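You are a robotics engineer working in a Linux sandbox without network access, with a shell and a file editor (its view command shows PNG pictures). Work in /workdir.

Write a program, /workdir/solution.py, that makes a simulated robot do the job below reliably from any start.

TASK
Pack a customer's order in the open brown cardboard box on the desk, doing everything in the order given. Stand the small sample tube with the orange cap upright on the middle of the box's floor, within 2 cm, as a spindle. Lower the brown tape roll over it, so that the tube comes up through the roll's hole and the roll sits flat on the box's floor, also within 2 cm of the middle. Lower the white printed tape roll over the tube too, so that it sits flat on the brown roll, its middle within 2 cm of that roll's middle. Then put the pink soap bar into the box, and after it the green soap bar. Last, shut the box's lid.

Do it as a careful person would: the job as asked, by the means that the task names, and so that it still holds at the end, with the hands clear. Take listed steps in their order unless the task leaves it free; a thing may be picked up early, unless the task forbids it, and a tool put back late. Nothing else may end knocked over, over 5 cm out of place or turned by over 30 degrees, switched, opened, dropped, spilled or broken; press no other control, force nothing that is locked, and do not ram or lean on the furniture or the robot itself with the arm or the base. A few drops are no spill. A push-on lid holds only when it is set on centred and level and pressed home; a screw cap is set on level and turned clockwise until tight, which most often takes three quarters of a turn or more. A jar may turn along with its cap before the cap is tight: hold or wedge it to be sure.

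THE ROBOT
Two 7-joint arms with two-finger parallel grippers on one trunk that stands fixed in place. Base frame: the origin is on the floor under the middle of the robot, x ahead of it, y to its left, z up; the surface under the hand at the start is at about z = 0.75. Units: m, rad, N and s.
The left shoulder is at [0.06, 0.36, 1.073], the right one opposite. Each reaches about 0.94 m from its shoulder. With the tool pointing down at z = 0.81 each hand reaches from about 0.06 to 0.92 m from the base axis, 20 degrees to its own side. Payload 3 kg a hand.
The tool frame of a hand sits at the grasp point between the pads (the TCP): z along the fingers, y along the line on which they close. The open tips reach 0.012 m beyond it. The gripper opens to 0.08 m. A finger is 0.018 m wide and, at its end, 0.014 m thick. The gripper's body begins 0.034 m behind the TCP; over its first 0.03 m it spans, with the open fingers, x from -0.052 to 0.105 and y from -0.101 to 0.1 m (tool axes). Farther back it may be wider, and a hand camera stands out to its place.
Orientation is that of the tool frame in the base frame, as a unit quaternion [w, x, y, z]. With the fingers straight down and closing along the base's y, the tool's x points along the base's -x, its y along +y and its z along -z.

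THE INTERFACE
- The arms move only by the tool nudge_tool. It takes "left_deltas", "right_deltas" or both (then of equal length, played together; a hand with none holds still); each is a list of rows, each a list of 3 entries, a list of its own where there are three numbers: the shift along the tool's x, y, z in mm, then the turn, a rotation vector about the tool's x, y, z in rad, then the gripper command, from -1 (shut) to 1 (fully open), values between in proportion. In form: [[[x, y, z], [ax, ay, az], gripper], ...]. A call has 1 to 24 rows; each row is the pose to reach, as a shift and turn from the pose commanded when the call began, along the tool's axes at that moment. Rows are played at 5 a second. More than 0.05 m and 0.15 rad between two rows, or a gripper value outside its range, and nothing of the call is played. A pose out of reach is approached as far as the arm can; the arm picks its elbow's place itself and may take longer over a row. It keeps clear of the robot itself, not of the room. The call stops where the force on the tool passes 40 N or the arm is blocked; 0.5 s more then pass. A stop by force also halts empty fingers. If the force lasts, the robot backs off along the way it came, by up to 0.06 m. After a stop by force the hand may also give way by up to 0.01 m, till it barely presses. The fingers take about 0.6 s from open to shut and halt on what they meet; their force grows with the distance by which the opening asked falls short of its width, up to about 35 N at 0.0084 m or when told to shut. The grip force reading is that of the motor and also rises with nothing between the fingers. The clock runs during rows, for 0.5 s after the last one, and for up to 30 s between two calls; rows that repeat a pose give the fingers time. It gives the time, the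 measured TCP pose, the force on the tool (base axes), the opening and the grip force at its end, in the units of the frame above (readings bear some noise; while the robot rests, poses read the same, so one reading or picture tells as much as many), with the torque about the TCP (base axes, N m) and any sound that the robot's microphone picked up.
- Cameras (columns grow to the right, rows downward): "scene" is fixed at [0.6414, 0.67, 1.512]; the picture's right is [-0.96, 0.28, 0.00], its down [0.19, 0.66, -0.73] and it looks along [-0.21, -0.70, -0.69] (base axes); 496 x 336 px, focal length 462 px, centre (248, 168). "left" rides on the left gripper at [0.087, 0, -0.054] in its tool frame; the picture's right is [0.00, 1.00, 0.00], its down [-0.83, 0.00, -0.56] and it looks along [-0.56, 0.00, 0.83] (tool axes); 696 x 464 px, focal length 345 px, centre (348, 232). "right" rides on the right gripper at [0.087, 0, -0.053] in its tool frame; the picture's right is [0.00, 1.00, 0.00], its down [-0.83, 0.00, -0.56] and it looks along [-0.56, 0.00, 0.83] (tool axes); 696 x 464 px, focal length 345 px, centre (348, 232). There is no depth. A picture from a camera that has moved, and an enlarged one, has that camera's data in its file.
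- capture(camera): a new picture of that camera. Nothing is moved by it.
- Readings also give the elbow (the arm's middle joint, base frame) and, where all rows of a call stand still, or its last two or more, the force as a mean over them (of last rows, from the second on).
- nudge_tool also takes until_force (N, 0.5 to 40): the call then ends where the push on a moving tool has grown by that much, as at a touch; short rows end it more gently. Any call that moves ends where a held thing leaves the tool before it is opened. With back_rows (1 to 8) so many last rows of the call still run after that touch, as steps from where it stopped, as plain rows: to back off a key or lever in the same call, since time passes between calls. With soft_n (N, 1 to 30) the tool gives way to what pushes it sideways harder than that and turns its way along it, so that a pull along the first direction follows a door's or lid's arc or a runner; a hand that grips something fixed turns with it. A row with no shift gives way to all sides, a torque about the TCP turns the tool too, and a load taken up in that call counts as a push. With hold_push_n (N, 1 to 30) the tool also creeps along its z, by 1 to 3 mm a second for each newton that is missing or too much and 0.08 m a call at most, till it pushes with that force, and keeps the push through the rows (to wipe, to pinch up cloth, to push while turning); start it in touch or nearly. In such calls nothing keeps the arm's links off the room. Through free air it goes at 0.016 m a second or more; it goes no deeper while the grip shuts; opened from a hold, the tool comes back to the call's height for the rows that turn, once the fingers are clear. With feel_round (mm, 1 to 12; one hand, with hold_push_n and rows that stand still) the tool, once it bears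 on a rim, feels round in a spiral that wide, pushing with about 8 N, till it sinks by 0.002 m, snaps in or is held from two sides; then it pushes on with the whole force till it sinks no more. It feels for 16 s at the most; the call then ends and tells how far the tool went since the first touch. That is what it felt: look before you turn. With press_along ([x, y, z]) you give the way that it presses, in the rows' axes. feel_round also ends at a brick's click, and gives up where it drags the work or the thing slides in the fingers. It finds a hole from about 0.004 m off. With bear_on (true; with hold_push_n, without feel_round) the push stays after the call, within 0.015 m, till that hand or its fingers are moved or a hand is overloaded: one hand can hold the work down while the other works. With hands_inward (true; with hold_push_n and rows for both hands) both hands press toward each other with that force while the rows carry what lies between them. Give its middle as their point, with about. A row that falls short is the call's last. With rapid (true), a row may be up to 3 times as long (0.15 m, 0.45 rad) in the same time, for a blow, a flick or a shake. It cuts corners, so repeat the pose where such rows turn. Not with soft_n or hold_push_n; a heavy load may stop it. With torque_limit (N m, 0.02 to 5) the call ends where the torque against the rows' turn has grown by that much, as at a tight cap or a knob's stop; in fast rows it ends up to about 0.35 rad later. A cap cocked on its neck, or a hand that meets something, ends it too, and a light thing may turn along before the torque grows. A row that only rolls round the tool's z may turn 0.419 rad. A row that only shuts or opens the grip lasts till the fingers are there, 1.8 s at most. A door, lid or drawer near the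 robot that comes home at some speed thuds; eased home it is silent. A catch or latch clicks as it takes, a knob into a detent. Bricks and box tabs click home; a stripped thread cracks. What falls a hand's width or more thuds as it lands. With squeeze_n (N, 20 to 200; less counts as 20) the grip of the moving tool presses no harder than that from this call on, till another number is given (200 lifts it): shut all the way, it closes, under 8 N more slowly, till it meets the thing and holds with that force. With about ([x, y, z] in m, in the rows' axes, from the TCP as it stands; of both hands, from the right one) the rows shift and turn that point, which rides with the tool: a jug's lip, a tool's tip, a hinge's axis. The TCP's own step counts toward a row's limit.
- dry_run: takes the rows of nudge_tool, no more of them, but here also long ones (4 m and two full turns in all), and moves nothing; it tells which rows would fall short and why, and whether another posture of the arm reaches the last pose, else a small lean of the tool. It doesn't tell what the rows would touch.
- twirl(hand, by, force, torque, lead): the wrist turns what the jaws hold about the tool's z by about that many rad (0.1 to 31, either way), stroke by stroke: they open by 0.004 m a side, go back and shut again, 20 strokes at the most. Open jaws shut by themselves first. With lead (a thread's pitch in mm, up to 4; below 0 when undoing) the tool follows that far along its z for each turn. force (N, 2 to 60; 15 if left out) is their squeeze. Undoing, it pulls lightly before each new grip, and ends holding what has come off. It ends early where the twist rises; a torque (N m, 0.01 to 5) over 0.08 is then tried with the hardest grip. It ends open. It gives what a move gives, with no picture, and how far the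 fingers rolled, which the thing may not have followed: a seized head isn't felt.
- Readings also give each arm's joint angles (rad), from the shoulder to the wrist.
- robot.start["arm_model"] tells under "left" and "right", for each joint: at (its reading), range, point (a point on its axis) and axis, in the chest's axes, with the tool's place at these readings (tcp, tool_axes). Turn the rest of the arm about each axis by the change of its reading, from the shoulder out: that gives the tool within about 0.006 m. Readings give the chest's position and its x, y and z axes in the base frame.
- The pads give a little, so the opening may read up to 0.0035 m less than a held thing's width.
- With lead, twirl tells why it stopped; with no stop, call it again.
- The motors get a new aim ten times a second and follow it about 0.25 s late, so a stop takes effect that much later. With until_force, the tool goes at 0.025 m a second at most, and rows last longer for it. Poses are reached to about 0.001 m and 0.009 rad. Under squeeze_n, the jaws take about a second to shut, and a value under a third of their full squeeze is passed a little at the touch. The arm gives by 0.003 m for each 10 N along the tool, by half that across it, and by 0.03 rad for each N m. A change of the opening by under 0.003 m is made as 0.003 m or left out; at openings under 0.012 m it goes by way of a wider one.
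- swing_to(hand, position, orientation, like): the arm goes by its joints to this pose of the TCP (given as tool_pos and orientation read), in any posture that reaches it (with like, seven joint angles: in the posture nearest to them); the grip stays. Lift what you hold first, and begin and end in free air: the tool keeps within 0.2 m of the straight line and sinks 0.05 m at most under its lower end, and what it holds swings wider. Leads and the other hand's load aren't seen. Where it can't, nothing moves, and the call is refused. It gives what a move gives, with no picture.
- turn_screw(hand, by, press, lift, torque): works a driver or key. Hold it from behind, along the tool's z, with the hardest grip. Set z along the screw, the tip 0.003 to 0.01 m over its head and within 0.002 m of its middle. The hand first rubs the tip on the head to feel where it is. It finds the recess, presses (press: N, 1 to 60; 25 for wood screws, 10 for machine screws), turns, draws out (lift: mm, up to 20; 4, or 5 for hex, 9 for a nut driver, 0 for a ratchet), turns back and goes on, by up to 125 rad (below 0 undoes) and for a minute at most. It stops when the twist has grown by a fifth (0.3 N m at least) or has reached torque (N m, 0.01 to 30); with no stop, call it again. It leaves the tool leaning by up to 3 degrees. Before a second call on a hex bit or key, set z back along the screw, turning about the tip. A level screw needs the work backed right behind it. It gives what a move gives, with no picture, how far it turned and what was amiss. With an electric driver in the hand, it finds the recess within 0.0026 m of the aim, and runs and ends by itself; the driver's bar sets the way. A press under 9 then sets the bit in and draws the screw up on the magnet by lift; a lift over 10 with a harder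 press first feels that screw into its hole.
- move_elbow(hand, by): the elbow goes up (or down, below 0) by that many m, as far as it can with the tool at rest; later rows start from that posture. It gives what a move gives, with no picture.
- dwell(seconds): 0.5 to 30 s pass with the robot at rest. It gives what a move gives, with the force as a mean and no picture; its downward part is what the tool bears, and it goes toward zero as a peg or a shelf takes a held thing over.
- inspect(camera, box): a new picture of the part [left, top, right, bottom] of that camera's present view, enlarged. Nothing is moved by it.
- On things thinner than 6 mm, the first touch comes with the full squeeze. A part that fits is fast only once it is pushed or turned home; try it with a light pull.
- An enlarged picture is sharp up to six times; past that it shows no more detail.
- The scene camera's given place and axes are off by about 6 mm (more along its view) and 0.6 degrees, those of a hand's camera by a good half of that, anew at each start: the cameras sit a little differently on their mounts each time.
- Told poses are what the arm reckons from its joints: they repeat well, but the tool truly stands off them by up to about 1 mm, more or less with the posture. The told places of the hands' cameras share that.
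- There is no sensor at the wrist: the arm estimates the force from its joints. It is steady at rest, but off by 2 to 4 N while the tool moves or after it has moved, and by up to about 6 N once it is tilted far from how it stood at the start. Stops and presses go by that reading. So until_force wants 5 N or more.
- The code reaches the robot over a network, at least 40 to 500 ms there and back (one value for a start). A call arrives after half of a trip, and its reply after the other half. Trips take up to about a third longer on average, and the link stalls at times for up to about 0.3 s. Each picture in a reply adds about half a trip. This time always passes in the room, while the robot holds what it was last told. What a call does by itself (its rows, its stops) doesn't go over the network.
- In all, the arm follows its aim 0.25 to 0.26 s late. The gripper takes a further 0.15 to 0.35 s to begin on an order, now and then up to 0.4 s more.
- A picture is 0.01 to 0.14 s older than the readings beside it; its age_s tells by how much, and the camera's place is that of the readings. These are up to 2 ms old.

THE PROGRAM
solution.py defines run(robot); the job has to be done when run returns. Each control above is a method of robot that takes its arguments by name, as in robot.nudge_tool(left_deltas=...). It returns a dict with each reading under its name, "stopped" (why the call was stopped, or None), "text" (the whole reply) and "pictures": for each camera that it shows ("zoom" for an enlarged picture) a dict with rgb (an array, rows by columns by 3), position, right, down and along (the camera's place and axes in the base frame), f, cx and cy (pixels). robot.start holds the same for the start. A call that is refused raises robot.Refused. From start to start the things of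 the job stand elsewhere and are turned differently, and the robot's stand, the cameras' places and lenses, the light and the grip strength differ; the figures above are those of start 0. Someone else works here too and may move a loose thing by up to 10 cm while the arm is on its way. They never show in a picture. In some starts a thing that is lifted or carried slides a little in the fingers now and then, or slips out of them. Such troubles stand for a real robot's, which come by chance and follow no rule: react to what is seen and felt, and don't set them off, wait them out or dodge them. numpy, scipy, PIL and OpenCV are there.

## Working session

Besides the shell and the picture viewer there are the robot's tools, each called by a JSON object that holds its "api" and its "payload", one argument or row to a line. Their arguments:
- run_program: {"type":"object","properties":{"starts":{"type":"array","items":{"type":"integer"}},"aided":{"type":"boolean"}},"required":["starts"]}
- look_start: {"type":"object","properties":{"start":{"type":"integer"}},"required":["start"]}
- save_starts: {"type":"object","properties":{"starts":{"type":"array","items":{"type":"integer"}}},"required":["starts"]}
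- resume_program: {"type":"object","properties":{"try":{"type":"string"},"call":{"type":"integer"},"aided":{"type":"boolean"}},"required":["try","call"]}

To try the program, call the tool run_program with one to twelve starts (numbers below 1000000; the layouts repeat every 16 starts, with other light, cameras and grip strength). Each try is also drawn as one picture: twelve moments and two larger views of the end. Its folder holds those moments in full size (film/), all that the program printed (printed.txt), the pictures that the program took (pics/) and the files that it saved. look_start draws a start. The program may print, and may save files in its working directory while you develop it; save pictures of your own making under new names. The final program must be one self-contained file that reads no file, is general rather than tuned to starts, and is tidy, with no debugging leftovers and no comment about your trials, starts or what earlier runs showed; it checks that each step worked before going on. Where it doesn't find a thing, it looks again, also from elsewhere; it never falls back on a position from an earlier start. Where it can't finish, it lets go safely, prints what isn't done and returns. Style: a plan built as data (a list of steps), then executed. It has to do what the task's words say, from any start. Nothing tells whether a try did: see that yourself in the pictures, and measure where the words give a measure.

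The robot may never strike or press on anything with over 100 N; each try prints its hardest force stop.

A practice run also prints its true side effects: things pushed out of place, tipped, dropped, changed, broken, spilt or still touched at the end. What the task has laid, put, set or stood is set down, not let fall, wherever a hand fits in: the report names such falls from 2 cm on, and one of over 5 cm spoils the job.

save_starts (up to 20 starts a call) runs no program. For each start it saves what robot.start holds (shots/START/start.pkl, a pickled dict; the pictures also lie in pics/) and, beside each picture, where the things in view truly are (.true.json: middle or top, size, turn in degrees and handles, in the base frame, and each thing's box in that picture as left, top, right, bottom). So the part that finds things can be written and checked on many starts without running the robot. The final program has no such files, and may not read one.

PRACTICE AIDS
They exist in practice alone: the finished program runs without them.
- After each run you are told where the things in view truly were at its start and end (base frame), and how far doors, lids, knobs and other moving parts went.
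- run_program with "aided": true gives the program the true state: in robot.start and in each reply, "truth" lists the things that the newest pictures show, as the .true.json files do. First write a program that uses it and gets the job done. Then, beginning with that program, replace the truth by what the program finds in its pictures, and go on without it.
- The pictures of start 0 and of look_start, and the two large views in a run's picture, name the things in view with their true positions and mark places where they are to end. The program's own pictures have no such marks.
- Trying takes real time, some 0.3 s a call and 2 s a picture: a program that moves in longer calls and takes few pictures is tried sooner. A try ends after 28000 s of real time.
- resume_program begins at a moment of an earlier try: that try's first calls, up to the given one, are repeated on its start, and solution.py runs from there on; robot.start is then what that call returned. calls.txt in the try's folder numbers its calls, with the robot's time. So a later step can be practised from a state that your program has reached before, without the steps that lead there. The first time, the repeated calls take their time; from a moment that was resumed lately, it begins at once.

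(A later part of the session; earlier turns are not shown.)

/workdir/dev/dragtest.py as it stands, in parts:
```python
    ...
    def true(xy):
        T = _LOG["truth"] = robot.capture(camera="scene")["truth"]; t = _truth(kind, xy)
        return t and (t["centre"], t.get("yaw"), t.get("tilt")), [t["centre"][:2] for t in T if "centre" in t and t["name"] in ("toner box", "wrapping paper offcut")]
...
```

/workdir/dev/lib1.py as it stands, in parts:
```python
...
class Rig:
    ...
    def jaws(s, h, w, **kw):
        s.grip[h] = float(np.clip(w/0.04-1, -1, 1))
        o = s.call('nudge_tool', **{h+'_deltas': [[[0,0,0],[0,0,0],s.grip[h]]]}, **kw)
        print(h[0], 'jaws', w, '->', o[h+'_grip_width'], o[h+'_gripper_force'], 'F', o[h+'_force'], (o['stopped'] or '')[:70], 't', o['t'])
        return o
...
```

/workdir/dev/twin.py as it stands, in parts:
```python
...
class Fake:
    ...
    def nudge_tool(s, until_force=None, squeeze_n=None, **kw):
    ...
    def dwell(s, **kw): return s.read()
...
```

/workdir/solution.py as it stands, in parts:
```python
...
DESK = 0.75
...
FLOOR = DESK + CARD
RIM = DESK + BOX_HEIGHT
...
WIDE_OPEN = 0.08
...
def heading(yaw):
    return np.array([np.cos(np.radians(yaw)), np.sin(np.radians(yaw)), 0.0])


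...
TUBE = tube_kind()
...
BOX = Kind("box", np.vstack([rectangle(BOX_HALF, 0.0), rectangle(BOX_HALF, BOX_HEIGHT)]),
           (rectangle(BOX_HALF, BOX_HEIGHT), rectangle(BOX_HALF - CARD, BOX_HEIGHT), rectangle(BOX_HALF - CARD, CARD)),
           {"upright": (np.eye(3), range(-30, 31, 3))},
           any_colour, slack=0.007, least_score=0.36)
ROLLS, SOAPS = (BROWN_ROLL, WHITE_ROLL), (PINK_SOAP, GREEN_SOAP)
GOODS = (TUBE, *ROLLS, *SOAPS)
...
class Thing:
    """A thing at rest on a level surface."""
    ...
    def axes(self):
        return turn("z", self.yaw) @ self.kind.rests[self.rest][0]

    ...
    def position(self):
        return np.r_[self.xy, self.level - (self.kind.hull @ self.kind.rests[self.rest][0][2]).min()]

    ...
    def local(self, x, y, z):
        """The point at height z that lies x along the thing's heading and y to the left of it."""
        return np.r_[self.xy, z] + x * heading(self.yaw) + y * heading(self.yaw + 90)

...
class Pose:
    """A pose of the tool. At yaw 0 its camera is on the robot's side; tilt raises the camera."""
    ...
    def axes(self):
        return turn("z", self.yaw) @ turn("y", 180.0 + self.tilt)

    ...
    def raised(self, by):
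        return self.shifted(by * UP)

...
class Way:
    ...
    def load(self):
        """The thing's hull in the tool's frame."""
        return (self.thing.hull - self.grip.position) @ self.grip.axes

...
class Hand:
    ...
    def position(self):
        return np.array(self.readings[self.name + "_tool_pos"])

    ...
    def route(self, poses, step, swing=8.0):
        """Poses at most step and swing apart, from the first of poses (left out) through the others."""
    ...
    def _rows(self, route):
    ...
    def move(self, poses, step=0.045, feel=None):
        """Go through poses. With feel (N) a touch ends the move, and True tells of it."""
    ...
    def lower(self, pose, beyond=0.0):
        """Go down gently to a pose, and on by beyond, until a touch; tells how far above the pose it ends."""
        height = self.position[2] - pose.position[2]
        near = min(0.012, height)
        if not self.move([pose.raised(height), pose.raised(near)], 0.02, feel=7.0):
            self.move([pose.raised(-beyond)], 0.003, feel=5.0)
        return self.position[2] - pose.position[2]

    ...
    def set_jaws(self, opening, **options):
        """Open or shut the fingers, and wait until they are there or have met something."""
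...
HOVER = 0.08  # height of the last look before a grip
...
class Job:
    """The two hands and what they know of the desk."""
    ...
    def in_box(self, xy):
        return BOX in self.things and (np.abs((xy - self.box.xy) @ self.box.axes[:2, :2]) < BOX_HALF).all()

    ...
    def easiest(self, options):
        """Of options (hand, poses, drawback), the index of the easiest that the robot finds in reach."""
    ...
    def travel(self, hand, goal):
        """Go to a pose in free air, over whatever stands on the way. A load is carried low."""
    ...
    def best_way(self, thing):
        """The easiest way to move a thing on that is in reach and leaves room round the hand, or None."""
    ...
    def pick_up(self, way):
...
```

```bash
cd /workdir && ls -la dev | head -100; cat dev/inbox.py; cat dev/slips.py; cat build.sh; ls runs/033_start121/pics | head -60
```

```text
total 304
drwxr-xr-x 7 agent agent  4096 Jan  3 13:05 .
drwxr-xr-x 8 agent agent  4096 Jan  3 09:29 ..
-rw-r--r-- 1 agent agent  1007 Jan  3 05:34 armplot.py
-rw-r--r-- 1 agent agent  1598 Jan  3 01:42 col.py
-rw-r--r-- 1 agent agent  4352 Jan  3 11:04 dragtest.py
-rw-r--r-- 1 agent agent  2149 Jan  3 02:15 ev.py
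-rw-r--r-- 1 agent agent  1075 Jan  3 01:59 ev1.py
-rw-r--r-- 1 agent agent   490 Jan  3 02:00 ev2.py
-rw-r--r-- 1 agent agent   899 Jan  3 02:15 ev3.py
-rw-r--r-- 1 agent agent   751 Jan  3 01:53 fing.py
-rw-r--r-- 1 agent agent  3026 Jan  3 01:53 fing2.py
-rw-r--r-- 1 agent agent  1783 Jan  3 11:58 gate.py
-rw-r--r-- 1 agent agent  1106 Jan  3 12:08 gate_eval.py
-rw-r--r-- 1 agent agent  1581 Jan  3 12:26 inbox.py
-rw-r--r-- 1 agent agent  1330 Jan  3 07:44 inject.py
-rw-r--r-- 1 agent agent  1647 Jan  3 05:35 kin.py
-rw-r--r-- 1 agent agent  2731 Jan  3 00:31 lib0.py
-rw-r--r-- 1 agent agent  3874 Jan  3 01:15 lib1.py
-rw-r--r-- 1 agent agent   542 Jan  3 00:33 mont.py
-rw-r--r-- 1 agent agent   942 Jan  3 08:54 moved.py
-rw-r--r-- 1 agent agent  2171 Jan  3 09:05 nearwall.py
-rw-r--r-- 1 agent agent  1860 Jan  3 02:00 offs.pkl
-rw-r--r-- 1 agent agent   601 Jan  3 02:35 pv.py
-rw-r--r-- 1 agent agent  1669 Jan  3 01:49 ref.pkl
-rw-r--r-- 1 agent agent  2005 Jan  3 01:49 ref.py
-rw-r--r-- 1 agent agent  1133 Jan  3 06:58 room.py
-rw-r--r-- 1 agent agent  1261 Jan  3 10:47 slips.py
-rw-r--r-- 1 agent agent 63138 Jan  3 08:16 solution_020.py
-rw-r--r-- 1 agent agent 66175 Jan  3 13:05 solution_033.py
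drwxr-xr-x 2 agent agent  4096 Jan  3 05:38 src_014
drwxr-xr-x 2 agent agent  4096 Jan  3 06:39 src_016
drwxr-xr-x 2 agent agent  4096 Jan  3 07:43 src_017
drwxr-xr-x 2 agent agent  4096 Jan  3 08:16 src_020
drwxr-xr-x 2 agent agent  4096 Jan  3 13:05 src_033
-rw-r--r-- 1 agent agent  3765 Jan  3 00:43 t1.py
-rw-r--r-- 1 agent agent  1580 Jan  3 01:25 t2.py
-rw-r--r-- 1 agent agent  1651 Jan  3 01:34 t3.py
-rw-r--r-- 1 agent agent  1301 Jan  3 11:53 tints.py
-rw-r--r-- 1 agent agent  1957 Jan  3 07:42 tubefit.py
-rw-r--r-- 1 agent agent   896 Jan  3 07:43 tubeup.py
-rw-r--r-- 1 agent agent  6959 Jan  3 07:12 twin.py
-rw-r--r-- 1 agent agent  2683 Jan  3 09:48 walltest.py
-rw-r--r-- 1 agent agent  3946 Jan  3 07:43 wrap.py
import sys; args=sys.argv[1:]; sys.argv=sys.argv[:1]
exec(open('/workdir/dev/twin.py').read())
import collections
cnt=collections.Counter()
for n in range(int(args[0]), int(args[1])):
    r=Fake(n); rng=np.random.default_rng(n); st={'truth':layout(n)}; W=r.world={}; r.lid=False
    for k in (BOX,*GOODS):
        t=truth(st,k); W[k]=Thing(k,next(iter(k.rests)),np.array(t['centre'][:2]),t['yaw']-(90 if k is BOX else 0),DESK,0.9)
    job=r.job=Job(r); job.spots={k:W[k].xy for k in GOODS}; box=W[BOX]; kind=TUBE
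    for _ in range(1000):
        rest=rng.choice(['lying','lying','upright'])
        t=Thing(kind,rest,box.local(rng.uniform(-.08,.08),rng.uniform(-.13,.13),0)[:2],rng.uniform(0,360),FLOOR)
        if (np.abs((t.hull[:,:2]-box.xy)@box.axes[:2,:2])<BOX_HALF-CARD).all(): break
    W[kind]=t; job.things=dict(W); Hand.look=lambda s: None
    for h in job.hands: job.travel(h,h.home)
    job.look_at((*t.xy,DESK),0.3); t0=time.process_time(); seq=[]; at=(t.middle-box.xy)@box.axes[:2,:2]; yaw=(t.yaw-box.yaw)%180
    for i in range(5):
        w=job.best_way(t)
        if w is None: seq.append('NONE'); break
        fam='drag' if w.jaws is SHUT_JAWS else 'box' if w.result.level>DESK else 'stand' if w.result.rest!=t.rest else 'shift'
        seq.append(f"{fam}:{w.hand.name[0]}{wrap(w.grip.yaw-box.yaw):.0f}/{w.grip.tilt:.0f}"+(f"({w.jaws.holding})" if fam=='shift' else ''))
        if fam!='drag': break
        t=job.things[kind]=W[kind]=w.result
    cnt[rest,seq[-1].split(':')[0]]+=1
    print(n,rest,np.round(at*1000),'yaw %.0f'%yaw,seq,flush=True)
print(cnt)
import glob,re,numpy as np,collections
D=collections.defaultdict(list); n=collections.Counter()
for f in sorted(glob.glob('/workdir/runs/0*/log.txt')):
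    run=f.split('/')[-2]
    if run<'009': continue
    goal=None; L=open(f).read().split('\n'); forced=False
    for i,l in enumerate(L):
        m=re.match(r'\s+\[(\d+)\] way (\w+)\s+(\w+) grip \[(.*?)\] (\S+) -> \[(.*?)\] (\S+)',l)
        if m: kind=m[2]; goal=np.array(m[6].split(),float); grip=np.array(m[4].split(),float); tilt=m[7].split('/')[1]; forced=False
        if l.startswith('Dropping'): forced=True
        m=re.match(r'\s+\[(\d+)\] [lr] \[(.*?)\] w=(\S+) F=.*?\] (.*)',l)
        if m and goal is not None:
            p=np.array(m[2].split(),float)
            if 'the force on' in m[4] and np.linalg.norm(p[:2]-goal[:2])<0.01:
                k=(kind if kind in('tube','brown','white') else 'soap', 'box' if goal[0]<0.4 and goal[1]<0.08 else 'desk'); D[k].append((round((p[2]-goal[2])*1000,1),run))
            if 'held thing' in m[4] and not forced: print(run,kind,'t',m[1],'at',p,'w',m[3],'grip',grip,'goal',goal,tilt,m[4][:20])
for k,v in D.items():
    z=np.array([a for a,_ in v]); print(k,len(z),np.percentile(z,[0,5,50,95,100]).round(1),[x for x in v if abs(x[0]-np.median(z))>3])
#!/bin/bash
cd /workdir; cat src/*.py > solution.py
[ "$1" = dev ] && cat dev/wrap.py >> solution.py
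[ -n "$2" ] && { echo "$2"; cat dev/inject.py; } >> solution.py
python3 -m pyflakes solution.py 2>/dev/null | head; python3 -c "import ast;ast.parse(open('solution.py').read())"; wc -l solution.py
000_left.json
000_left.png
000_right.json
000_right.png
000_scene.json
000_scene.png
005_left.json
005_left.png
011_right.json
011_right.png
016_left.json
016_left.png
020_left.json
020_left.png
039_left.json
039_left.png
044_left.json
044_left.png
048_left.json
048_left.png
066_left.json
066_left.png
070_left.json
070_left.png
074_left.json
074_left.png
078_left.json
078_left.png
082_left.json
082_left.png
086_left.json
086_left.png
090_left.json
090_left.png
094_left.json
094_left.png
098_left.json
098_left.png
102_left.json
102_left.png
105_left.json
105_left.png
109_left.json
109_left.png
113_left.json
113_left.png
116_left.json
116_left.png
120_left.json
120_left.png
124_left.json
124_left.png
127_left.json
127_left.png
131_left.json
131_left.png
134_left.json
134_left.png
```

```bash
cd /workdir && python3 -c "
from PIL import Image
import glob
a=['runs/033_start114/pics/020_left.png','runs/033_start114/pics/038_left.png','runs/033_start114/pics/042_left.png']
b=sorted(glob.glob('runs/033_start121/pics/0*_right.png'))
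print(b)
ims=[Image.open(p) for p in a+b[3:9]]
W=Image.new('RGB',(696*3,464*3))
for i,im in enumerate(ims): W.paste(im,(696*(i%3),464*(i//3)))
W.resize((1566,1044)).save('/tmp/m.png')
"; head -60 runs/033_start121/calls.txt
```

```text
['runs/033_start121/pics/000_right.png', 'runs/033_start121/pics/011_right.png']
1 2.4 s nudge_tool
2 2.9 s dry_run
3 5.8 s nudge_tool
4 6.2 s capture
5 17.3 s nudge_tool
6 17.8 s dry_run
7 22.5 s nudge_tool
8 22.9 s capture
9 29.1 s nudge_tool
10 29.5 s dry_run
11 32.9 s nudge_tool
12 33.3 s capture
13 48.3 s dry_run
14 51.4 s nudge_tool
15 51.8 s capture
16 56.5 s dry_run
17 60.4 s nudge_tool
18 62.1 s nudge_tool
19 63.8 s nudge_tool
20 65.0 s nudge_tool
21 66.2 s nudge_tool
22 67.8 s nudge_tool
23 69.4 s nudge_tool
24 71.0 s nudge_tool
25 72.6 s nudge_tool
26 74.1 s nudge_tool
27 76.6 s dwell
28 77.0 s dry_run
29 79.0 s nudge_tool
30 79.5 s capture
31 83.6 s dry_run
32 85.8 s nudge_tool
33 86.3 s capture
34 91.2 s dry_run
35 93.0 s nudge_tool
36 93.4 s capture
37 98.0 s dry_run
38 101.9 s nudge_tool
39 103.6 s nudge_tool
40 106.2 s nudge_tool
41 107.3 s nudge_tool
42 108.9 s nudge_tool
43 113.1 s nudge_tool
44 114.8 s nudge_tool
45 116.2 s nudge_tool
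46 117.8 s nudge_tool
47 120.2 s dwell
48 120.7 s dry_run
49 123.0 s nudge_tool
50 123.5 s capture
51 127.2 s dry_run
52 129.0 s nudge_tool
53 129.4 s capture
54 141.8 s dry_run
55 143.5 s nudge_tool
56 144.0 s capture
57 153.1 s dry_run
58 154.6 s nudge_tool
59 155.0 s capture
60 166.3 s dry_run
```

```bash
cd /workdir && python3 -c "
from PIL import Image
a=['runs/033_start114/pics/%s_left.png'%n for n in ('020','038','042')]+['runs/033_start121/pics/%s_left.png'%n for n in ('039','066','070')]
ims=[Image.open(p) for p in a]
W=Image.new('RGB',(696*3,464*2))
for i,im in enumerate(ims): W.paste(im,(696*(i%3),464*(i//3)))
W.resize((1566,696)).save('/tmp/m.png')
"; cat dev/twin.py; cat dev/wrap.py; cat dev/inject.py; python3 dev/slips.py
```

```text
"""Kinematic twin: runs the plan on true places with a modelled arm, to test the planning only."""
import sys, json; sys.path.insert(0,'/workdir/dev')
import ev; from ev import *
np.set_printoptions(precision=2, suppress=True, linewidth=200)
VERB = '-v' in sys.argv
class Fake:
    class Refused(Exception): pass
    def __init__(s, n):
        s.start = pickle.load(open(f'/workdir/shots/{n%16}/start.pkl','rb'))
        s.arm = {h: Arm(s.start['arm_model'][h], s.start['chest position']) for h in ('left','right')}
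        s.q = {h: np.array(s.start[h+'_joint angles']) for h in s.arm}; s.w = {h: 0.08 for h in s.arm}
        s.calls = 0; s.rows = 0; s.worst = dict(room=1, j3=0, nimble=1, spare=9, hand=1); s.where = {}; s.elbows = 0; s.swings = 0
    def read(s):
        o = {'stopped': None}; s.calls += 1
        for h in s.arm:
            _, _, p, R = s.arm[h].place(s.q[h][None]); q = Rotation.from_matrix(R[0]).as_quat()
            o.update({h+'_tool_pos': p[0].tolist(), h+'_orientation': np.roll(q,1).tolist(), h+'_joint angles': s.q[h].tolist(), h+'_grip_width': s.w[h]})
        return o
    def note(s, k, v, sign=1):
        if v*sign < s.worst[k]*sign: s.worst[k] = v; s.where[k] = s.calls
    def nudge_tool(s, until_force=None, squeeze_n=None, **kw):
        (k, rows), = kw.items(); h = k.split('_')[0]; arm = s.arm[h]
        _, _, p, R = arm.place(s.q[h][None]); T = Obstacles(s.world.values()); T2 = Terrain([s.world[BOX]], 0.002, DESK)
        last = np.zeros(3), np.eye(3)
        for sh, rv, g in rows:
            s.rows += 1; M = Rotation.from_rotvec(rv).as_matrix()
            assert np.linalg.norm(np.array(sh)-last[0]) < 50 and Rotation.from_matrix(last[1].T@M).magnitude() < 0.15; last = np.array(sh), M
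            q, miss, nim, links = arm.follow(s.q[h][None], p+R[0]@np.array(sh)/1000, R@M); s.q[h] = q[0]
            s.note('room', T.distances(links).min()-LINK_RADIUS); s.note('j3', abs(q[0,2]), -1); s.note('nimble', nim[0])
            s.note('spare', np.minimum(q-arm.limits[:,0], arm.limits[:,1]-q).min())
            if not s.lid: s.note('hand', T2.clearance(HAND_BODY@(R[0]@M).T+p[0]+R[0]@np.array(sh)/1000))
        hand = [x for x in s.job.hands if x.name == h][0]
        s.w[h] = hand.way.jaws.holding if hand.way else (g+1)/2*0.08
        return s.read()
    def dry_run(s, **kw): return {'text': 'every row is in reach'}
    def dwell(s, **kw): return s.read()
    def move_elbow(s, hand, by):
        arm = s.arm[hand]; q = s.q[hand][None].copy(); _, _, p, R = arm.place(q); s.elbows += 1
        for _ in range(200):
            ax, pt, tcp, _ = arm.place(q); J = np.concatenate([np.cross(ax, tcp[:,None]-pt), ax], 2)[0]
            n = np.linalg.svd(J.T)[2][-1]; dz = (np.cross(ax[0,:3], pt[0,3]-pt[0,:3])[:,2]*n[:3]).sum()
            if abs(dz) < 0.004: break
            q = arm.follow(q+0.03*n*np.sign(dz), p, R)[0]
        if VERB: print('      elbow', hand, s.q[hand], '->', q[0])
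        s.q[hand] = q[0]; return s.read()
    def swing_to(s, hand, position, orientation, like):
        s.swings += 1; q = np.array(like)[None]; arm = s.arm[hand]; p0 = arm.place(q)[2]
        for a in np.linspace(0,1,12): q = arm.follow(q, p0+(np.array(position)-p0)*a, q2R(orientation)[None])[0]
        s.q[hand] = q[0]; return s.read()
def layout(n):
    T = {}
    for f in sorted(glob.glob(f'/workdir/shots/{n%16}/**/*scene*.true.json', recursive=True)):
        d = json.load(open(f)); return d if isinstance(d, list) else d.get('things', d)
class Dummy:
    def support(s, pts, *a): return np.where(np.arange(108,135)==120, 1., 0.)
def trial(n):
    r = Fake(n); rng = np.random.default_rng(n); st = {'truth': layout(n)}; W = r.world = {}; r.lid = False
    for k in (BOX, *GOODS):
        t = truth(st, k); W[k] = Thing(k, next(iter(k.rests)), np.array(t['centre'][:2]), t['yaw']-(90 if k is BOX else 0), DESK, 0.9)
    if n >= 16:
        for k in [GOODS[rng.integers(5)], SOAPS[rng.integers(2)]] + ([BOX] if rng.random() < 0.3 else []):
            for _ in range(100):
                t = replace(W[k], xy=W[k].xy+heading(rng.uniform(0,360))[:2]*rng.uniform(0.03,0.1 if k is not BOX else 0.05), yaw=W[k].yaw+(rng.uniform(-90,90) if k is not BOX else rng.uniform(-8,8)))
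                if k is TUBE and rng.random() < 0.5: t = replace(t, rest='lying')
                if k in SOAPS and rng.random() < 0.15: t = replace(t, rest='on edge')
                foot = t.hull if k is not BOX else block([-.085,-.142,0],[.085,.142,0.01])@t.axes.T+t.position
                inbox = k is not BOX and (np.abs((t.xy-W[BOX].xy)@W[BOX].axes[:2,:2]) < BOX_HALF+0.01).all()
                if not inbox and t.xy[0] < 0.78 and t.xy[1] > -0.17 and (k is not BOX or t.xy[0] > 0.28) and Terrain([w for w in W.values() if w.kind is not k], 0.012, 0).clearance(foot*[1,1,0]) > -0.1: W[k] = t; break
    if VERB: print([(k.name[:5], t.rest, t.xy.round(3).tolist(), round(t.yaw)) for k, t in W.items()])
    job = r.job = Job(r)
    def search(view, kind, middle, reach, level=DESK, rests=None, by_colour=True):
        t = W[kind]; return replace(t, score=0.9) if apart(t.xy, middle) < reach and (not rests or t.rest in rests) else None
    ev.search = search; ev.refine = lambda v, t, *a, **k: t; Hand.look = lambda s: Dummy()
    def lower(s, pose, beyond=0.0):
        s.move([pose.raised(s.position[2]-pose.position[2]), pose.raised(max(0, -beyond))], 0.02); return 0.0
    Hand.lower = lower; log = []
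    def set_down(s, hand, goal, result):
        w = hand.way; log.append(f"{result.kind.name[0]}{hand.name[0].upper()}{w.grip.tilt:.0f}/{goal.tilt:.0f}")
        if VERB: print('  ', r.calls, result.kind.name, hand.name, w.grip.position, round(wrap(w.grip.yaw)), w.grip.tilt, '->', goal.position, round(wrap(goal.yaw)), goal.tilt, hand.joints)
        _sd(s, hand, goal, result); W[result.kind] = replace(result, score=0.9)
    Job.set_down = set_down
    def holds(job, kind, view):
        if kind is GREEN_SOAP and W[kind].level > DESK: r.lid = True
        return kind is BOX and r.shut or W[kind].level > DESK
    def lid(job, kind): shut_lid(job, kind); r.shut = True
    r.shut = False
    t0 = time.process_time(); import io, contextlib; buf = io.StringIO()
    with contextlib.redirect_stdout(sys.stdout if VERB else buf):
        job.survey(); job.spots.setdefault(TUBE, np.array(truth(st, TUBE)['centre'][:2])); done = execute(job, [replace(s, holds=holds, act=lid if s.kind is BOX else s.act) for s in PLAN])
        for hand in job.hands: job.travel(hand, hand.home)
    tr = {l for l in buf.getvalue().split('\n') if l.startswith('Trouble')}
    print(n, 'done', done, ' '.join(log), {k: (round(float(v),3), r.where.get(k)) for k, v in r.worst.items()}, 'el', r.elbows, 'sw', r.swings, 'rows', r.rows, 'cpu %.0f' % (time.process_time()-t0), *tr, flush=True)
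_sd = Job.set_down
for a in sys.argv[1:]:
    if a != '-v':
        for n in (range(*map(int, a.split('-'))) if '-' in a else [int(a)]): trial(n)


# ================================================================ development logging
import pickle as _pk, time as _time
_LOG = {"n": 0, "truth": None, "t": 0.0}
_NAMES = {"tube": "emulsion sample tube", "brown tape roll": "brown tape roll", "white tape roll": "printed tape roll", "box": "toner box"}
def _truth(kind, xy):
    T = [t for t in _LOG["truth"] or [] if "centre" in t and (t["name"] == _NAMES.get(kind.name) or ("soap" in kind.name and "soap" in t["name"]))]
    return min(T, key=lambda t: apart(t["centre"], xy), default=None)
class _Spy:
    def __init__(self, robot): self._r = robot; self.start = robot.start; self.Refused = robot.Refused
    def __getattr__(self, name):
        def call(**kw):
            o = getattr(self._r, name)(**kw)
            _LOG["t"] = o.get("t", _LOG["t"])
            if name == "capture": _LOG["truth"] = o.get("truth"); _LOG["pic"] = o["pictures"][kw["camera"]]
            if name == "dry_run" and "every row is in reach" not in o["text"]: print("    dry:", o["text"][:300].replace("\n", " "))
            if "left_elbow" in o: _LOG.setdefault("arm", []).append({k: o[k] for k in o if k == "t" or k.endswith(("elbow", "joint angles", "tool_pos", "orientation"))})
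            if name in ("swing_to", "move_elbow"): print(f"    [{o['t']:.0f}] {name}", o[kw["hand"] + "_joint angles"], o[kw["hand"] + "_elbow"], o["stopped"])
            if name == "nudge_tool":
                h = "left" if "left_deltas" in kw else "right"
                heard = [l for l in o["text"].split("\n") if "heard" in l]
                if o["stopped"] or heard or len(kw[h + "_deltas"]) == 1:
                    print(f"    [{o['t']:.0f}] {h[0]} {np.round(o[h+'_tool_pos'], 4)} w={o[h+'_grip_width']} F={o[h+'_force']} {(o['stopped'] or '')[:45]} {heard or ''}")
            return o
        return call
_look = Hand.look
def _look2(self):
    had = self.camera_offset is not None
    v = _look(self); _LOG["n"] += 1; v.n = _LOG["n"]
    if not had: print("    calibrated", self.name, None if self.camera_offset is None else np.round(self.camera_offset*1000, 1))
    _pk.dump({"pic": v.told, "offset": self.camera_offset, "hidden": [self.pose.carry(p) for p in self.parts()], "truth": _LOG["truth"], "pose": (self.name, self.position, self.pose.yaw, self.pose.tilt, self.width)}, open(f"v{v.n:03d}.pkl", "wb"))
    return v
Hand.look = _look2
_search = search
def search(view, kind, middle, reach, level=DESK, rests=None, by_colour=True):
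    f = _search(view, kind, middle, reach, level, rests, by_colour)
    if f is None: return f
    t = _truth(kind, f.xy); e = ""
    if f.score < 0.36 and kind is not BOX and reach in (0.42, 0.11) and t and apart(t["centre"], f.xy) < 0.01: return f
    if f.score < 0.33 and reach in (0.42, 0.11) and kind is not BOX: return f
    if t: e = f"err {np.round((f.xy - t['centre'][:2])*1000, 1)} z {t['foot_top_z']} tilt {t['tilt']}"
    print(f"    v{view.n} {kind.name[:5]} {f.rest[:3]} r={reach:.3f} s={f.score:.2f} {np.round(f.xy, 3)} yaw {f.yaw:.0f} {e}")
    return f
_choose = Job.choose
def _choose2(self, kind):
    t0 = _time.process_time(); w = _choose(self, kind); thing = w.thing
    print(f"  [{_LOG['t']:.0f}] way {thing.kind.name[:5]} {w.hand.name} grip {np.round(w.grip.position, 3)} {wrap(w.grip.yaw):.0f}/{w.grip.tilt:.0f} -> {np.round(w.goal.position, 3)} {wrap(w.goal.yaw):.0f}/{w.goal.tilt:.0f} cpu {_time.process_time()-t0:.1f}")
    return w
Job.choose = _choose2
_run = run
def run(robot):
    import io, contextlib
    buf = io.StringIO()
    try:
        with contextlib.redirect_stdout(buf): _run(_Spy(robot))
    finally:
        open("log.txt", "w").write(buf.getvalue()); _pk.dump(_LOG.get("arm"), open("arm.pkl", "wb"))
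        print("\n".join(l for l in buf.getvalue().split("\n") if l and l[0] != " " and not l.startswith("Done")))
        print(f"END done={buf.getvalue().count('Done:')} t={_LOG['t']:.0f} cpu={_time.process_time():.0f}")

# ================================================================ development: drop things on purpose
_rng = None; _left = list(_DROP)
_getattr = _Spy.__getattr__
_init = Job.__init__
def _init2(self, robot): _init(self, robot); _LOG["job"] = self
Job.__init__ = _init2
def _getattr2(self, name):
    call = _getattr(self, name)
    def call2(**kw):
        global _rng
        if _rng is None: _rng = np.random.default_rng(int(self.start["pictures"]["scene"]["rgb"].sum()))
        if name == "nudge_tool" and "until_force" not in kw:
            h = "left" if "left_deltas" in kw else "right"; hand = [x for x in _LOG["job"].hands if x.name == h][0]; rows = kw[h + "_deltas"]
            if hand.way and hand.way.thing.kind.name in _left and len(rows) > 5 and (hand.way.result.level > DESK or _rng.random() < 0.4):
                _left.remove(hand.way.thing.kind.name)
                i = min(len(rows) - 1, int(_rng.uniform(*_SHARE) * len(rows))); g = 2 * hand.way.jaws.approach / WIDE_OPEN - 1
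                rows = rows + [rows[-1]] * 3
                kw[h + "_deltas"] = (rows[:i] + [[r[0], r[1], g] for r in rows[i:i + 4]])[:24]
                print(f"Dropping the {hand.way.thing.kind.name} at row {i} of {len(rows) - 3}")
        return call(**kw)
    return call2
_Spy.__getattr__ = _getattr2
PLAN = PLAN[:_STEPS]
011_start35 green t 267 at [ 0.5862 -0.0693  0.8654] w 0.0 grip [ 0.675 -0.092  0.768] goal [ 0.507 -0.048  0.814] -48 stopped in row 8 (ri
014_start37 tube t 52 at [ 0.4685 -0.0879  0.8648] w 0.0182 grip [ 0.469 -0.088  0.815] goal [ 0.335 -0.138  0.819] 15 stopped in row 3 (le
014_start37 green t 363 at [ 0.5177 -0.0779  0.8701] w 0.0 grip [ 0.714 -0.052  0.768] goal [ 0.467 -0.086  0.814] -48 stopped in row 12 (l
014_start43 green t 297 at [ 0.4729 -0.0252  0.8729] w 0.0 grip [ 0.474 -0.025  0.823] goal [ 0.31  -0.193  0.827] 0 stopped in row 3 (le
016_start45 green t 263 at [ 0.5962 -0.0531  0.8712] w 0.0 grip [ 0.661 -0.021  0.768] goal [ 0.567 -0.067  0.814] 75 stopped in row 13 (l
016_start48 green t 258 at [ 0.6845 -0.0781  0.8178] w 0.0279 grip [ 0.685 -0.078  0.768] goal [ 0.519 -0.05   0.814] 75 stopped in row 3 (le
016_start48 green t 292 at [ 0.6817 -0.0763  0.8182] w 0.0344 grip [ 0.682 -0.076  0.768] goal [ 0.519 -0.05   0.814] 75 stopped in row 3 (le
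016_start52 pink t 214 at [0.5122 0.0198 0.8787] w 0.0417 grip [0.561 0.041 0.823] goal [ 0.363 -0.044  0.827] 0 stopped in row 6 (le
018_start67 pink t 166 at [0.6897 0.1237 0.846 ] w 0.0 grip [0.707 0.108 0.768] goal [0.618 0.186 0.814] 75 stopped in row 4 (le
029_start8 tube t 48 at [0.5547 0.0369 0.866 ] w 0.0 grip [0.555 0.037 0.815] goal [ 0.29  -0.098  0.819] 15 stopped in row 3 (le
029_start8 tube t 79 at [0.5561 0.0363 0.8651] w 0.0182 grip [0.556 0.036 0.815] goal [ 0.284 -0.098  0.819] 15 stopped in row 3 (le
029_start8 pink t 437 at [0.5349 0.0121 0.879 ] w 0.0 grip [0.557 0.038 0.823] goal [ 0.309 -0.196  0.827] 0 stopped in row 6 (le
029_start8 pink t 467 at [ 0.4255 -0.1407  0.8942] w 0.0 grip [0.546 0.027 0.823] goal [ 0.309 -0.196  0.827] 0 stopped in row 5 (le
031_start8 pink t 418 at [ 0.4726 -0.0445  0.8163] w 0.0163 grip [0.557 0.037 0.823] goal [ 0.309 -0.196  0.827] 0 stopped in row 4 (le
031_start8 pink t 491 at [5.597e-01 4.000e-04 8.869e-01] w 0.0 grip [ 0.538 -0.022  0.823] goal [ 0.309 -0.196  0.827] 0 stopped in row 13 (l
032_start12 pink t 225 at [ 0.4106 -0.115   0.9511] w 0.0186 grip [ 0.543 -0.008  0.823] goal [ 0.31  -0.196  0.827] 0 stopped in row 12 (l
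032_start12 green t 346 at [ 0.7252 -0.0347  0.8181] w 0.0421 grip [ 0.725 -0.034  0.768] goal [0.619 0.139 0.814] 75 stopped in row 3 (le
032_start12 green t 409 at [ 0.578  -0.0874  0.8734] w 0.0273 grip [ 0.578 -0.087  0.823] goal [0.303 0.    0.827] 0 stopped in row 3 (le
032_start4 pink t 194 at [0.7057 0.1508 0.8178] w 0.0422 grip [0.706 0.151 0.768] goal [0.562 0.047 0.814] 75 stopped in row 3 (le
032_start4 pink t 278 at [ 0.463  -0.0994  0.9504] w 0.0 grip [0.558 0.042 0.823] goal [ 0.371 -0.24   0.827] 0 stopped in row 13 (l
('tube', 'box') 47 [-1.  -0.9 -0.1  0.5 12.8] [(np.float64(12.8), '017_start59')]
('brown', 'box') 41 [-1.2 -0.9 -0.1  0.4  1. ] []
('white', 'box') 41 [-1.1 -0.6 -0.2  0.5  0.6] []
('soap', 'desk') 101 [-4.9 -1.1  0.3  1.6  5.1] [(np.float64(-4.9), '011_start34'), (np.float64(5.1), '015_start41')]
('soap', 'box') 5 [3.5 3.8 5.2 8.5 9. ] [(np.float64(9.0), '011_start35')]
('tube', 'desk') 6 [-0.8 -0.7 -0.2  9.2 12.1] [(np.float64(12.1), '017_start60')]
```

View /tmp/m.png

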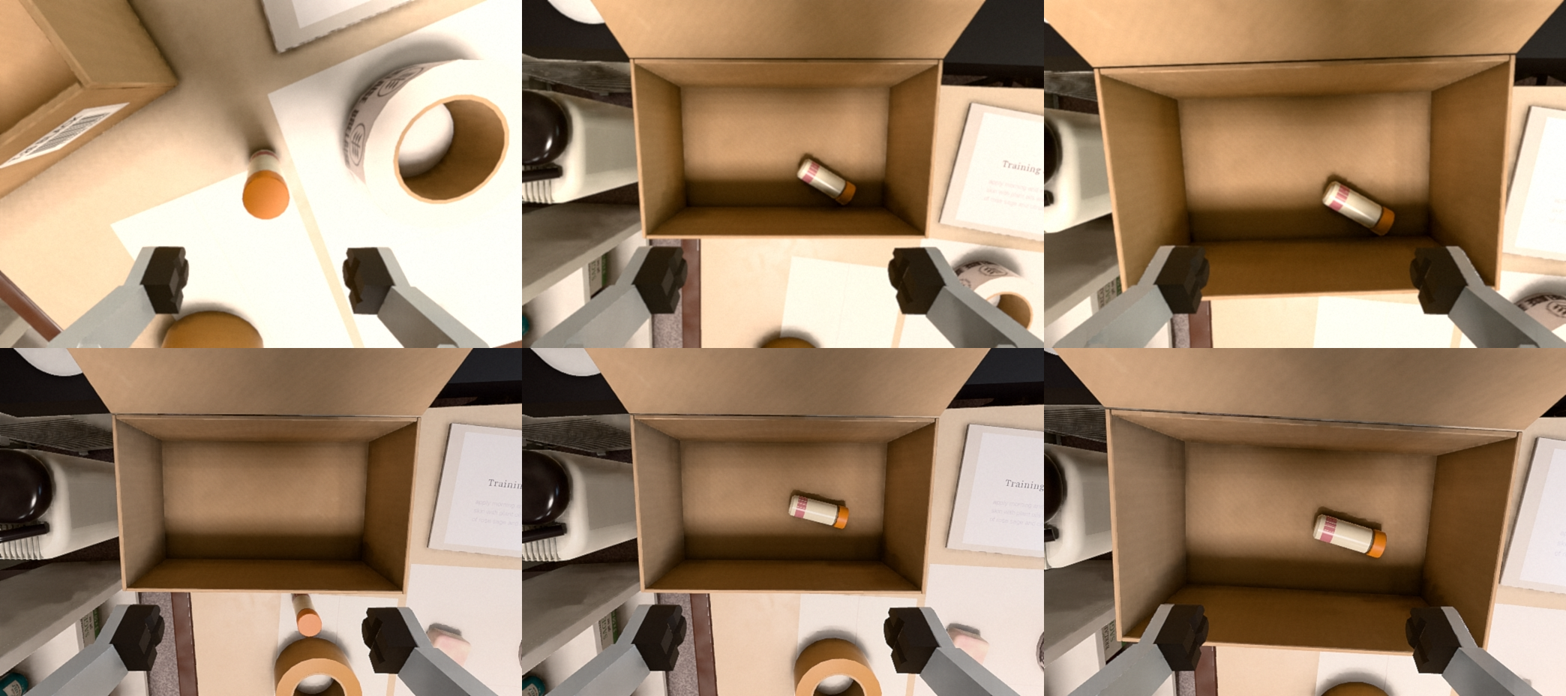

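```bash
cd /workdir && cat dev/dragtest.py; cat dev/ev.py | head -40; cat dev/walltest.py | head -50; ls src; wc -l src/*
```

```text
# ================================================================ development: set a bar near the box, push the box up to it, fetch it
def _test(robot):
    job = Job(robot); job.survey(); execute(job, PLAN[:3]); kind = PINK_SOAP; home = job.box.xy.copy()
    rng = np.random.default_rng(int(robot.start["pictures"]["scene"]["rgb"].sum()))
    def true(xy):
        T = _LOG["truth"] = robot.capture(camera="scene")["truth"]; t = _truth(kind, xy)
        return t and (t["centre"], t.get("yaw"), t.get("tilt")), [t["centre"][:2] for t in T if "centre" in t and t["name"] in ("toner box", "wrapping paper offcut")]
    def do(family, t):
        job.ways_to_box = job.ways_to_stand = job.ways_to_shift = job.ways_to_drag = family
        try: w = job.best_way(t)
        finally: del job.ways_to_box, job.ways_to_stand, job.ways_to_shift, job.ways_to_drag
        if w is None: raise Trouble("no set-up")
        w.hand.opening = w.jaws.approach; job.travel(w.hand, w.grip.raised(HOVER)); job.pick_up(w)
        job.travel(w.hand, w.goal.raised(0.04)); job.set_down(w.hand, w.goal, w.result); return job.find(kind)
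    def push(to):
        look = job.look_into_box; real = job.box; job.things[BOX] = replace(real, xy=np.array(to))
        def first(*a): job.things[BOX] = real; del job.look_into_box; return look(*a)
        job.look_into_box = first; job.put_box_back()
    def fetch():
        seq = []
        for _ in range(4):
            try:
                for _ in range(5):
                    way = job.approach(kind); t = way.thing
                    fam = "drag" if way.jaws is SHUT_JAWS else "box" if way.result.level > DESK else "stand" if way.result.rest != t.rest else "shift"
                    seq.append(f"{fam}[{t.rest[:3]} {((t.hull[:, :2] - job.box.xy) @ heading(job.box.yaw)[:2]).min() - 0.085:.3f} {(t.yaw - job.box.yaw) % 180:.0f}]{way.hand.name[0]}{wrap(way.grip.yaw - job.box.yaw):.0f}/{way.grip.tilt:.0f}/{way.jaws.holding}")
                    if fam == "box": job.things[kind] = t; return True, seq
                    if fam == "drag": way.hand.slide(way.grip, way.goal); continue
                    job.pick_up(way); job.travel(way.hand, way.goal.raised(0.04)); job.set_down(way.hand, way.goal, way.result)
            except (Trouble, robot.Refused) as trouble:
                seq.append(f"<{trouble}>")
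                if isinstance(trouble, Blocked) and job.chosen: job.blocked.append(job.chosen)
                job.recover(); job.put_box_back()
        return False, seq
    fetch()
    for rest, yaw, y in _CASES:
        try:
            t = job.things[kind]; box = job.box
            if rest == "on edge":
                t = do(lambda t, h: (w for q in (90, -90) for a, b in STANDING_TILTS for w in job.ways_to_spots(t, h, Pose(np.r_[t.xy, t.top - 0.014], t.yaw + q, a), rest, b, [np.array([0.57, 0.13]), np.array([0.55, 0.0])])), t)
            else:
                t = do(lambda t, h: (w for q in (0, 180) for a, b in STANDING_TILTS for w in job.ways_to_spots(t, h, Pose(np.r_[t.xy, t.top - 0.014], t.yaw + q, a), rest, b, [np.array([0.57, 0.13]), np.array([0.55, 0.0])])), t)
            result = replace(t, yaw=box.yaw + yaw); half = np.ptp(result.hull @ heading(box.yaw)) / 2
            def near(t, h):
                for gap in (0.05, 0.06, 0.07, 0.08):
                    res = replace(result, xy=box.local(0.085 + gap + half, y, 0)[:2])
                    for q in (0, 90, 180, 270):
                        for tilt in (15.0, 30.0, 45.0):
                            g = Pose(np.r_[t.xy, max(DESK + 0.018, t.top - 0.006)], t.yaw + q, tilt)
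                            for flip in (0, 180):
                                yield Way(h, outside_jaws(t, g.yaw), t, g, res, Pose(np.r_[res.xy, g.position[2]], res.yaw + q + flip, tilt), 20 * gap)
            t = do(near, t); gap = ((t.hull[:, :2] - box.xy) @ heading(box.yaw)[:2]).min() - 0.085
            push(box.xy + (gap - rng.uniform(0.002, 0.008)) * heading(box.yaw)[:2]); print("Set", rest, yaw, true(t.xy))
            job.lose(kind, t.xy); ok, seq = fetch(); job.blocked.clear(); print("Fetch", ok, f"t={_LOG['t']:.0f} v{_LOG['n']}", *seq, true(t.xy))
            if not ok: break
            push(home)
        except Trouble as trouble:
            print("set-up trouble", rest, yaw, trouble); job.recover(); fetch()
_run = _test
import pickle, glob, sys, time, os
exec(''.join(open(f).read() for f in sorted(glob.glob('/workdir/src/*.py'))))
np.set_printoptions(precision=1, suppress=True, linewidth=200)
def q2R(q): return Rotation.from_quat([q[1], q[2], q[3], q[0]]).as_matrix()
def fmask(s, h):
    p, R, w = np.array(s[h+'_tool_pos']), q2R(s[h+'_orientation']), s[h+'_grip_width']/2
    out = []
    for side in (1, -1):
        out.append(np.array([[x, side*(w+y), z] for x in (-0.0105, 0.0105) for y, z in ((0, 0.012), (0.015, 0.012), (0.026, -0.02), (0.026, -0.034), (0, -0.034))]) @ R.T + p)
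    return out
def load(f, offs=None):
    d = pickle.load(open(f, 'rb')); s = d['state']; p = d['pic']
    h = min(('left','right'), key=lambda h: np.linalg.norm(np.array(s[h+'_tool_pos'])-p['position']))
    return View(p, offs[h] if offs else np.zeros(6), fmask(s, h)), s, h
def truth(s, kind):
    T = [t for t in s['truth'] if 'centre' in t]
    n = {'tube':'emulsion sample tube','brown tape roll':'brown tape roll','white tape roll':'printed tape roll','box':'toner box'}.get(kind.name)
    if n: r = [t for t in T if t['name']==n]
    else:
        r = [t for t in T if 'soap' in t['name']]; r = [r[0 if kind is PINK_SOAP else 1]] if len(r)==2 else [t for t in r if (t['centre'][1]>0.03)==(kind is PINK_SOAP)]
    return r[0] if r else None
def draw(view, things, name):
    im = cv2.resize(view.told['rgb'][..., ::-1], None, fx=2, fy=2)
    for e in view.edges[::2]: im[int(e[1]*2+1)%im.shape[0], int(e[0]*2+1)%im.shape[1]] = (255, 100, 0)
    for t in things:
        if t is None: continue
        P, T = t.outline(view, 72); w, _ = view.match(P, T, 1.3)
        for q, a in zip(view.project(P), w): cv2.circle(im, (int(q[0]*2+1), int(q[1]*2+1)), 2, (0, 255, 0) if a > 0.4 else (0, 0, 255), -1)
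    cv2.imwrite(name, im)
def desc(f, s, kind):
    t = truth(s, kind)
    if f is None: return 'None'
    if t is None: return f'{f.rest} s={f.score:.2f} (no truth)'
    dy = (f.yaw-(t['yaw']-(90 if kind is BOX else 0))+90) % 180-90
    return f"{f.rest[:3]} s={f.score:.2f} {(f.xy-t['centre'][:2])*1000}" + (f' {dy:.1f}' if kind in (BOX, PINK_SOAP, GREEN_SOAP) else '')

# ================================================================ development: drop bars against the box, again and again
_CYCLES = 5
def _test(robot):
    job = Job(robot); job.survey(); execute(job, PLAN[:3])
    rng = np.random.default_rng(int(robot.start["pictures"]["scene"]["rgb"].sum()))
    kinds = [PINK_SOAP, GREEN_SOAP]
    def state(xy):
        T = [t for t in robot.capture(camera="scene")["truth"] if "centre" in t and "soap" in t["name"]]
        return [(np.round((np.array(t["centre"][:2]) - job.box.xy) @ job.box.axes[:2, :2] - [0.085, 0], 3).tolist(), t["centre"][2], t.get("yaw")) for t in T]
    def fetch(kind):
        seq = []
        for _ in range(6):
            try:
                for _ in range(5):
                    way = job.approach(kind); t = way.thing
                    fam = "drag" if way.jaws is SHUT_JAWS else "box" if way.result.level > DESK else "stand" if way.result.rest != t.rest else "shift"
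                    seq.append(f"{fam}[{t.rest[:3]} {((t.hull[:, :2] - job.box.xy) @ heading(job.box.yaw)[:2]).min() - 0.085:.3f} {(t.yaw - job.box.yaw) % 180:.0f}]{way.hand.name[0]}{wrap(way.grip.yaw - job.box.yaw):.0f}/{way.grip.tilt:.0f}/{way.jaws.holding}")
                    if way.jaws is SHUT_JAWS:
                        way.hand.slide(way.grip, way.goal); continue
                    job.pick_up(way)
                    if way.result.level > DESK: return way, seq
                    job.travel(way.hand, way.goal.raised(0.04)); job.set_down(way.hand, way.goal, way.result)
            except (Trouble, robot.Refused) as trouble:
                seq.append(f"<{trouble}>")
                if isinstance(trouble, Blocked) and job.chosen: job.blocked.append(job.chosen)
                job.recover(); job.put_box_back()
        return None, seq
    for cycle in range(_CYCLES + 1):
        way, seq = fetch(kinds[0]); print(f"Cycle {cycle} t={_LOG['t']:.0f} v{_LOG['n']}", "OK" if way else "FAILED", *seq); job.blocked.clear()
        if way is None:
            job.things.pop(kinds.pop(0), None)
            if not kinds: break
            continue
        hand = way.hand
        if cycle == _CYCLES:
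            job.recover(); break
        at = job.box.local(BOX_HALF[0] + rng.uniform(0.028, 0.05), rng.uniform(-0.07, 0.12), RIM + rng.uniform(0.0, 0.05))
        pose = Pose(at, way.goal.yaw + rng.uniform(-45, 45), rng.uniform(-15, 25))
        try: job.travel(hand, pose.raised(0.03)); hand.move([pose])
        except Trouble as trouble: print("  while carrying:", trouble)
        hand.set_jaws(WIDE_OPEN); job.recover(); print("Dropped", state(at))
    for hand in job.hands: job.travel(hand, hand.home)
_run = _test
a_head.py
b_view.py
c_hand.py
d_job.py
e_plan.py
   93 src/a_head.py
  364 src/b_view.py
  333 src/c_hand.py
  372 src/d_job.py
  231 src/e_plan.py
 1393 total
```

```bash
cd /workdir && cat > dev/fall.py <<'EOF'

# ================================================================ development: where does a dropped tube land, and how does it roll
_N = {"tube": "emulsion sample tube", "brown tape roll": "brown tape roll", "white tape roll": "printed tape roll", "box": "toner box"}
def run(robot):
    job = Job(robot); rng = np.random.default_rng(int(robot.start["pictures"]["scene"]["rgb"].sum()))
    T = [t for t in robot.start["truth"] if "centre" in t]
    soaps = [t for t in T if "soap" in t["name"]]
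    for k in (BOX, *GOODS):
        t = next((t for t in T if t["name"] == _N.get(k.name)), None) if k not in SOAPS else (soaps.pop() if soaps else None)
        if t: job.things[k] = Thing(k, next(iter(k.rests)), np.array(t["centre"][:2]), t["yaw"] - (90 if k is BOX else 0), DESK, 0.9)
    box = job.box
    def where(cam):
        for c in (cam, "scene"):
            for t in robot.capture(camera=c)["truth"]:
                if t["name"] == _N["tube"] and "centre" in t:
                    p = (np.array(t["centre"][:2]) - box.xy) @ box.axes[:2, :2]
                    return p, "(%d,%d,z%d,a%d)" % (p[0] * 1000, p[1] * 1000, (t["centre"][2] - FLOOR) * 1000, (t["yaw"] - box.yaw - 90) % 180)
        return None, "unseen"
    way = job.best_way(job.things[TUBE]); hand = way.hand; hand.opening = way.jaws.approach
    job.travel(hand, way.grip.raised(HOVER)); job.things.pop(TUBE); job.pick_up(way)
    above = replace(way.goal, position=np.r_[way.goal.position[:2], RIM + 0.11])
    grab = []; move = hand.move; hand.move = lambda poses, step: grab.extend(hand.route([hand.pose, *poses], step)); job.travel(hand, above); hand.move = move
    inside = [i for i, p in enumerate(grab) if job.in_box(p.position[:2] + 0.03 * heading(box.yaw)[:2])]
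    i = int(rng.choice(inside)); rows = hand._rows(grab)[hand.name + "_deltas"]; rows += [rows[-1]] * 4
    rows = rows[:max(i - 1, 0)] + [[r[0], r[1], 0.1] for r in rows[max(i - 1, 0):]]
    hand.way = None; hand.opening = WIDE_OPEN
    hand.readings = robot.nudge_tool(**{hand.name + "_deltas": rows[:24]}); robot.dwell(seconds=2)
    hand.move([above.raised(0.06)]); p, text = where(hand.name)
    out = ["from", np.round((grab[i].position[:2] - box.xy) @ box.axes[:2, :2] * 1000).tolist(), "to", text]
    if p is not None and job.in_box(box.local(*p, 0)[:2]):
        grip = Pose(box.local(0.0, np.sign(p[1]) * 0.14, RIM - 0.01), box.yaw + 180)
        best = job.easiest([(h, [grip.raised(0.08), grip], 0.0) for h in job.hands])
        if best is not None:
            hand = job.hands[best]; hand.opening = 0.03; job.travel(hand, grip.raised(0.08)); hand.lower(grip); hand.set_jaws(0.0, squeeze_n=25.0)
            for up in (0.004, 0.008, 0.014, 0.022, 0.035, 0.05):
                hand.move([grip.raised(up)], 0.004); robot.dwell(seconds=1.0); out += [f"up{up * 1000:.0f}", where(hand.name)[1]]
            hand.move([grip], 0.004); hand.set_jaws(0.03); hand.move([grip.raised(0.08)])
    print(*out)
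EOF
cat src/*.py dev/fall.py > solution.py; python3 -c "
import json,glob
print(json.load(open(glob.glob('/workdir/shots/0/**/*scene*.true.json',recursive=True)[0]))[:2])"
```

```text
Traceback (most recent call last):
  File "<string>", line 3, in <module>
    print(json.load(open(glob.glob('/workdir/shots/0/**/*scene*.true.json',recursive=True)[0]))[:2])
          ~~~~~~~~~~~~~~~~~~~~~~~~~~~~~~~~~~~~~~~~~~~~~~~~~~~~~~~~~~~~~~~~~~~~~~~~~~~~~~~~~~~~~^^^^
KeyError: slice(None, 2, None)
```

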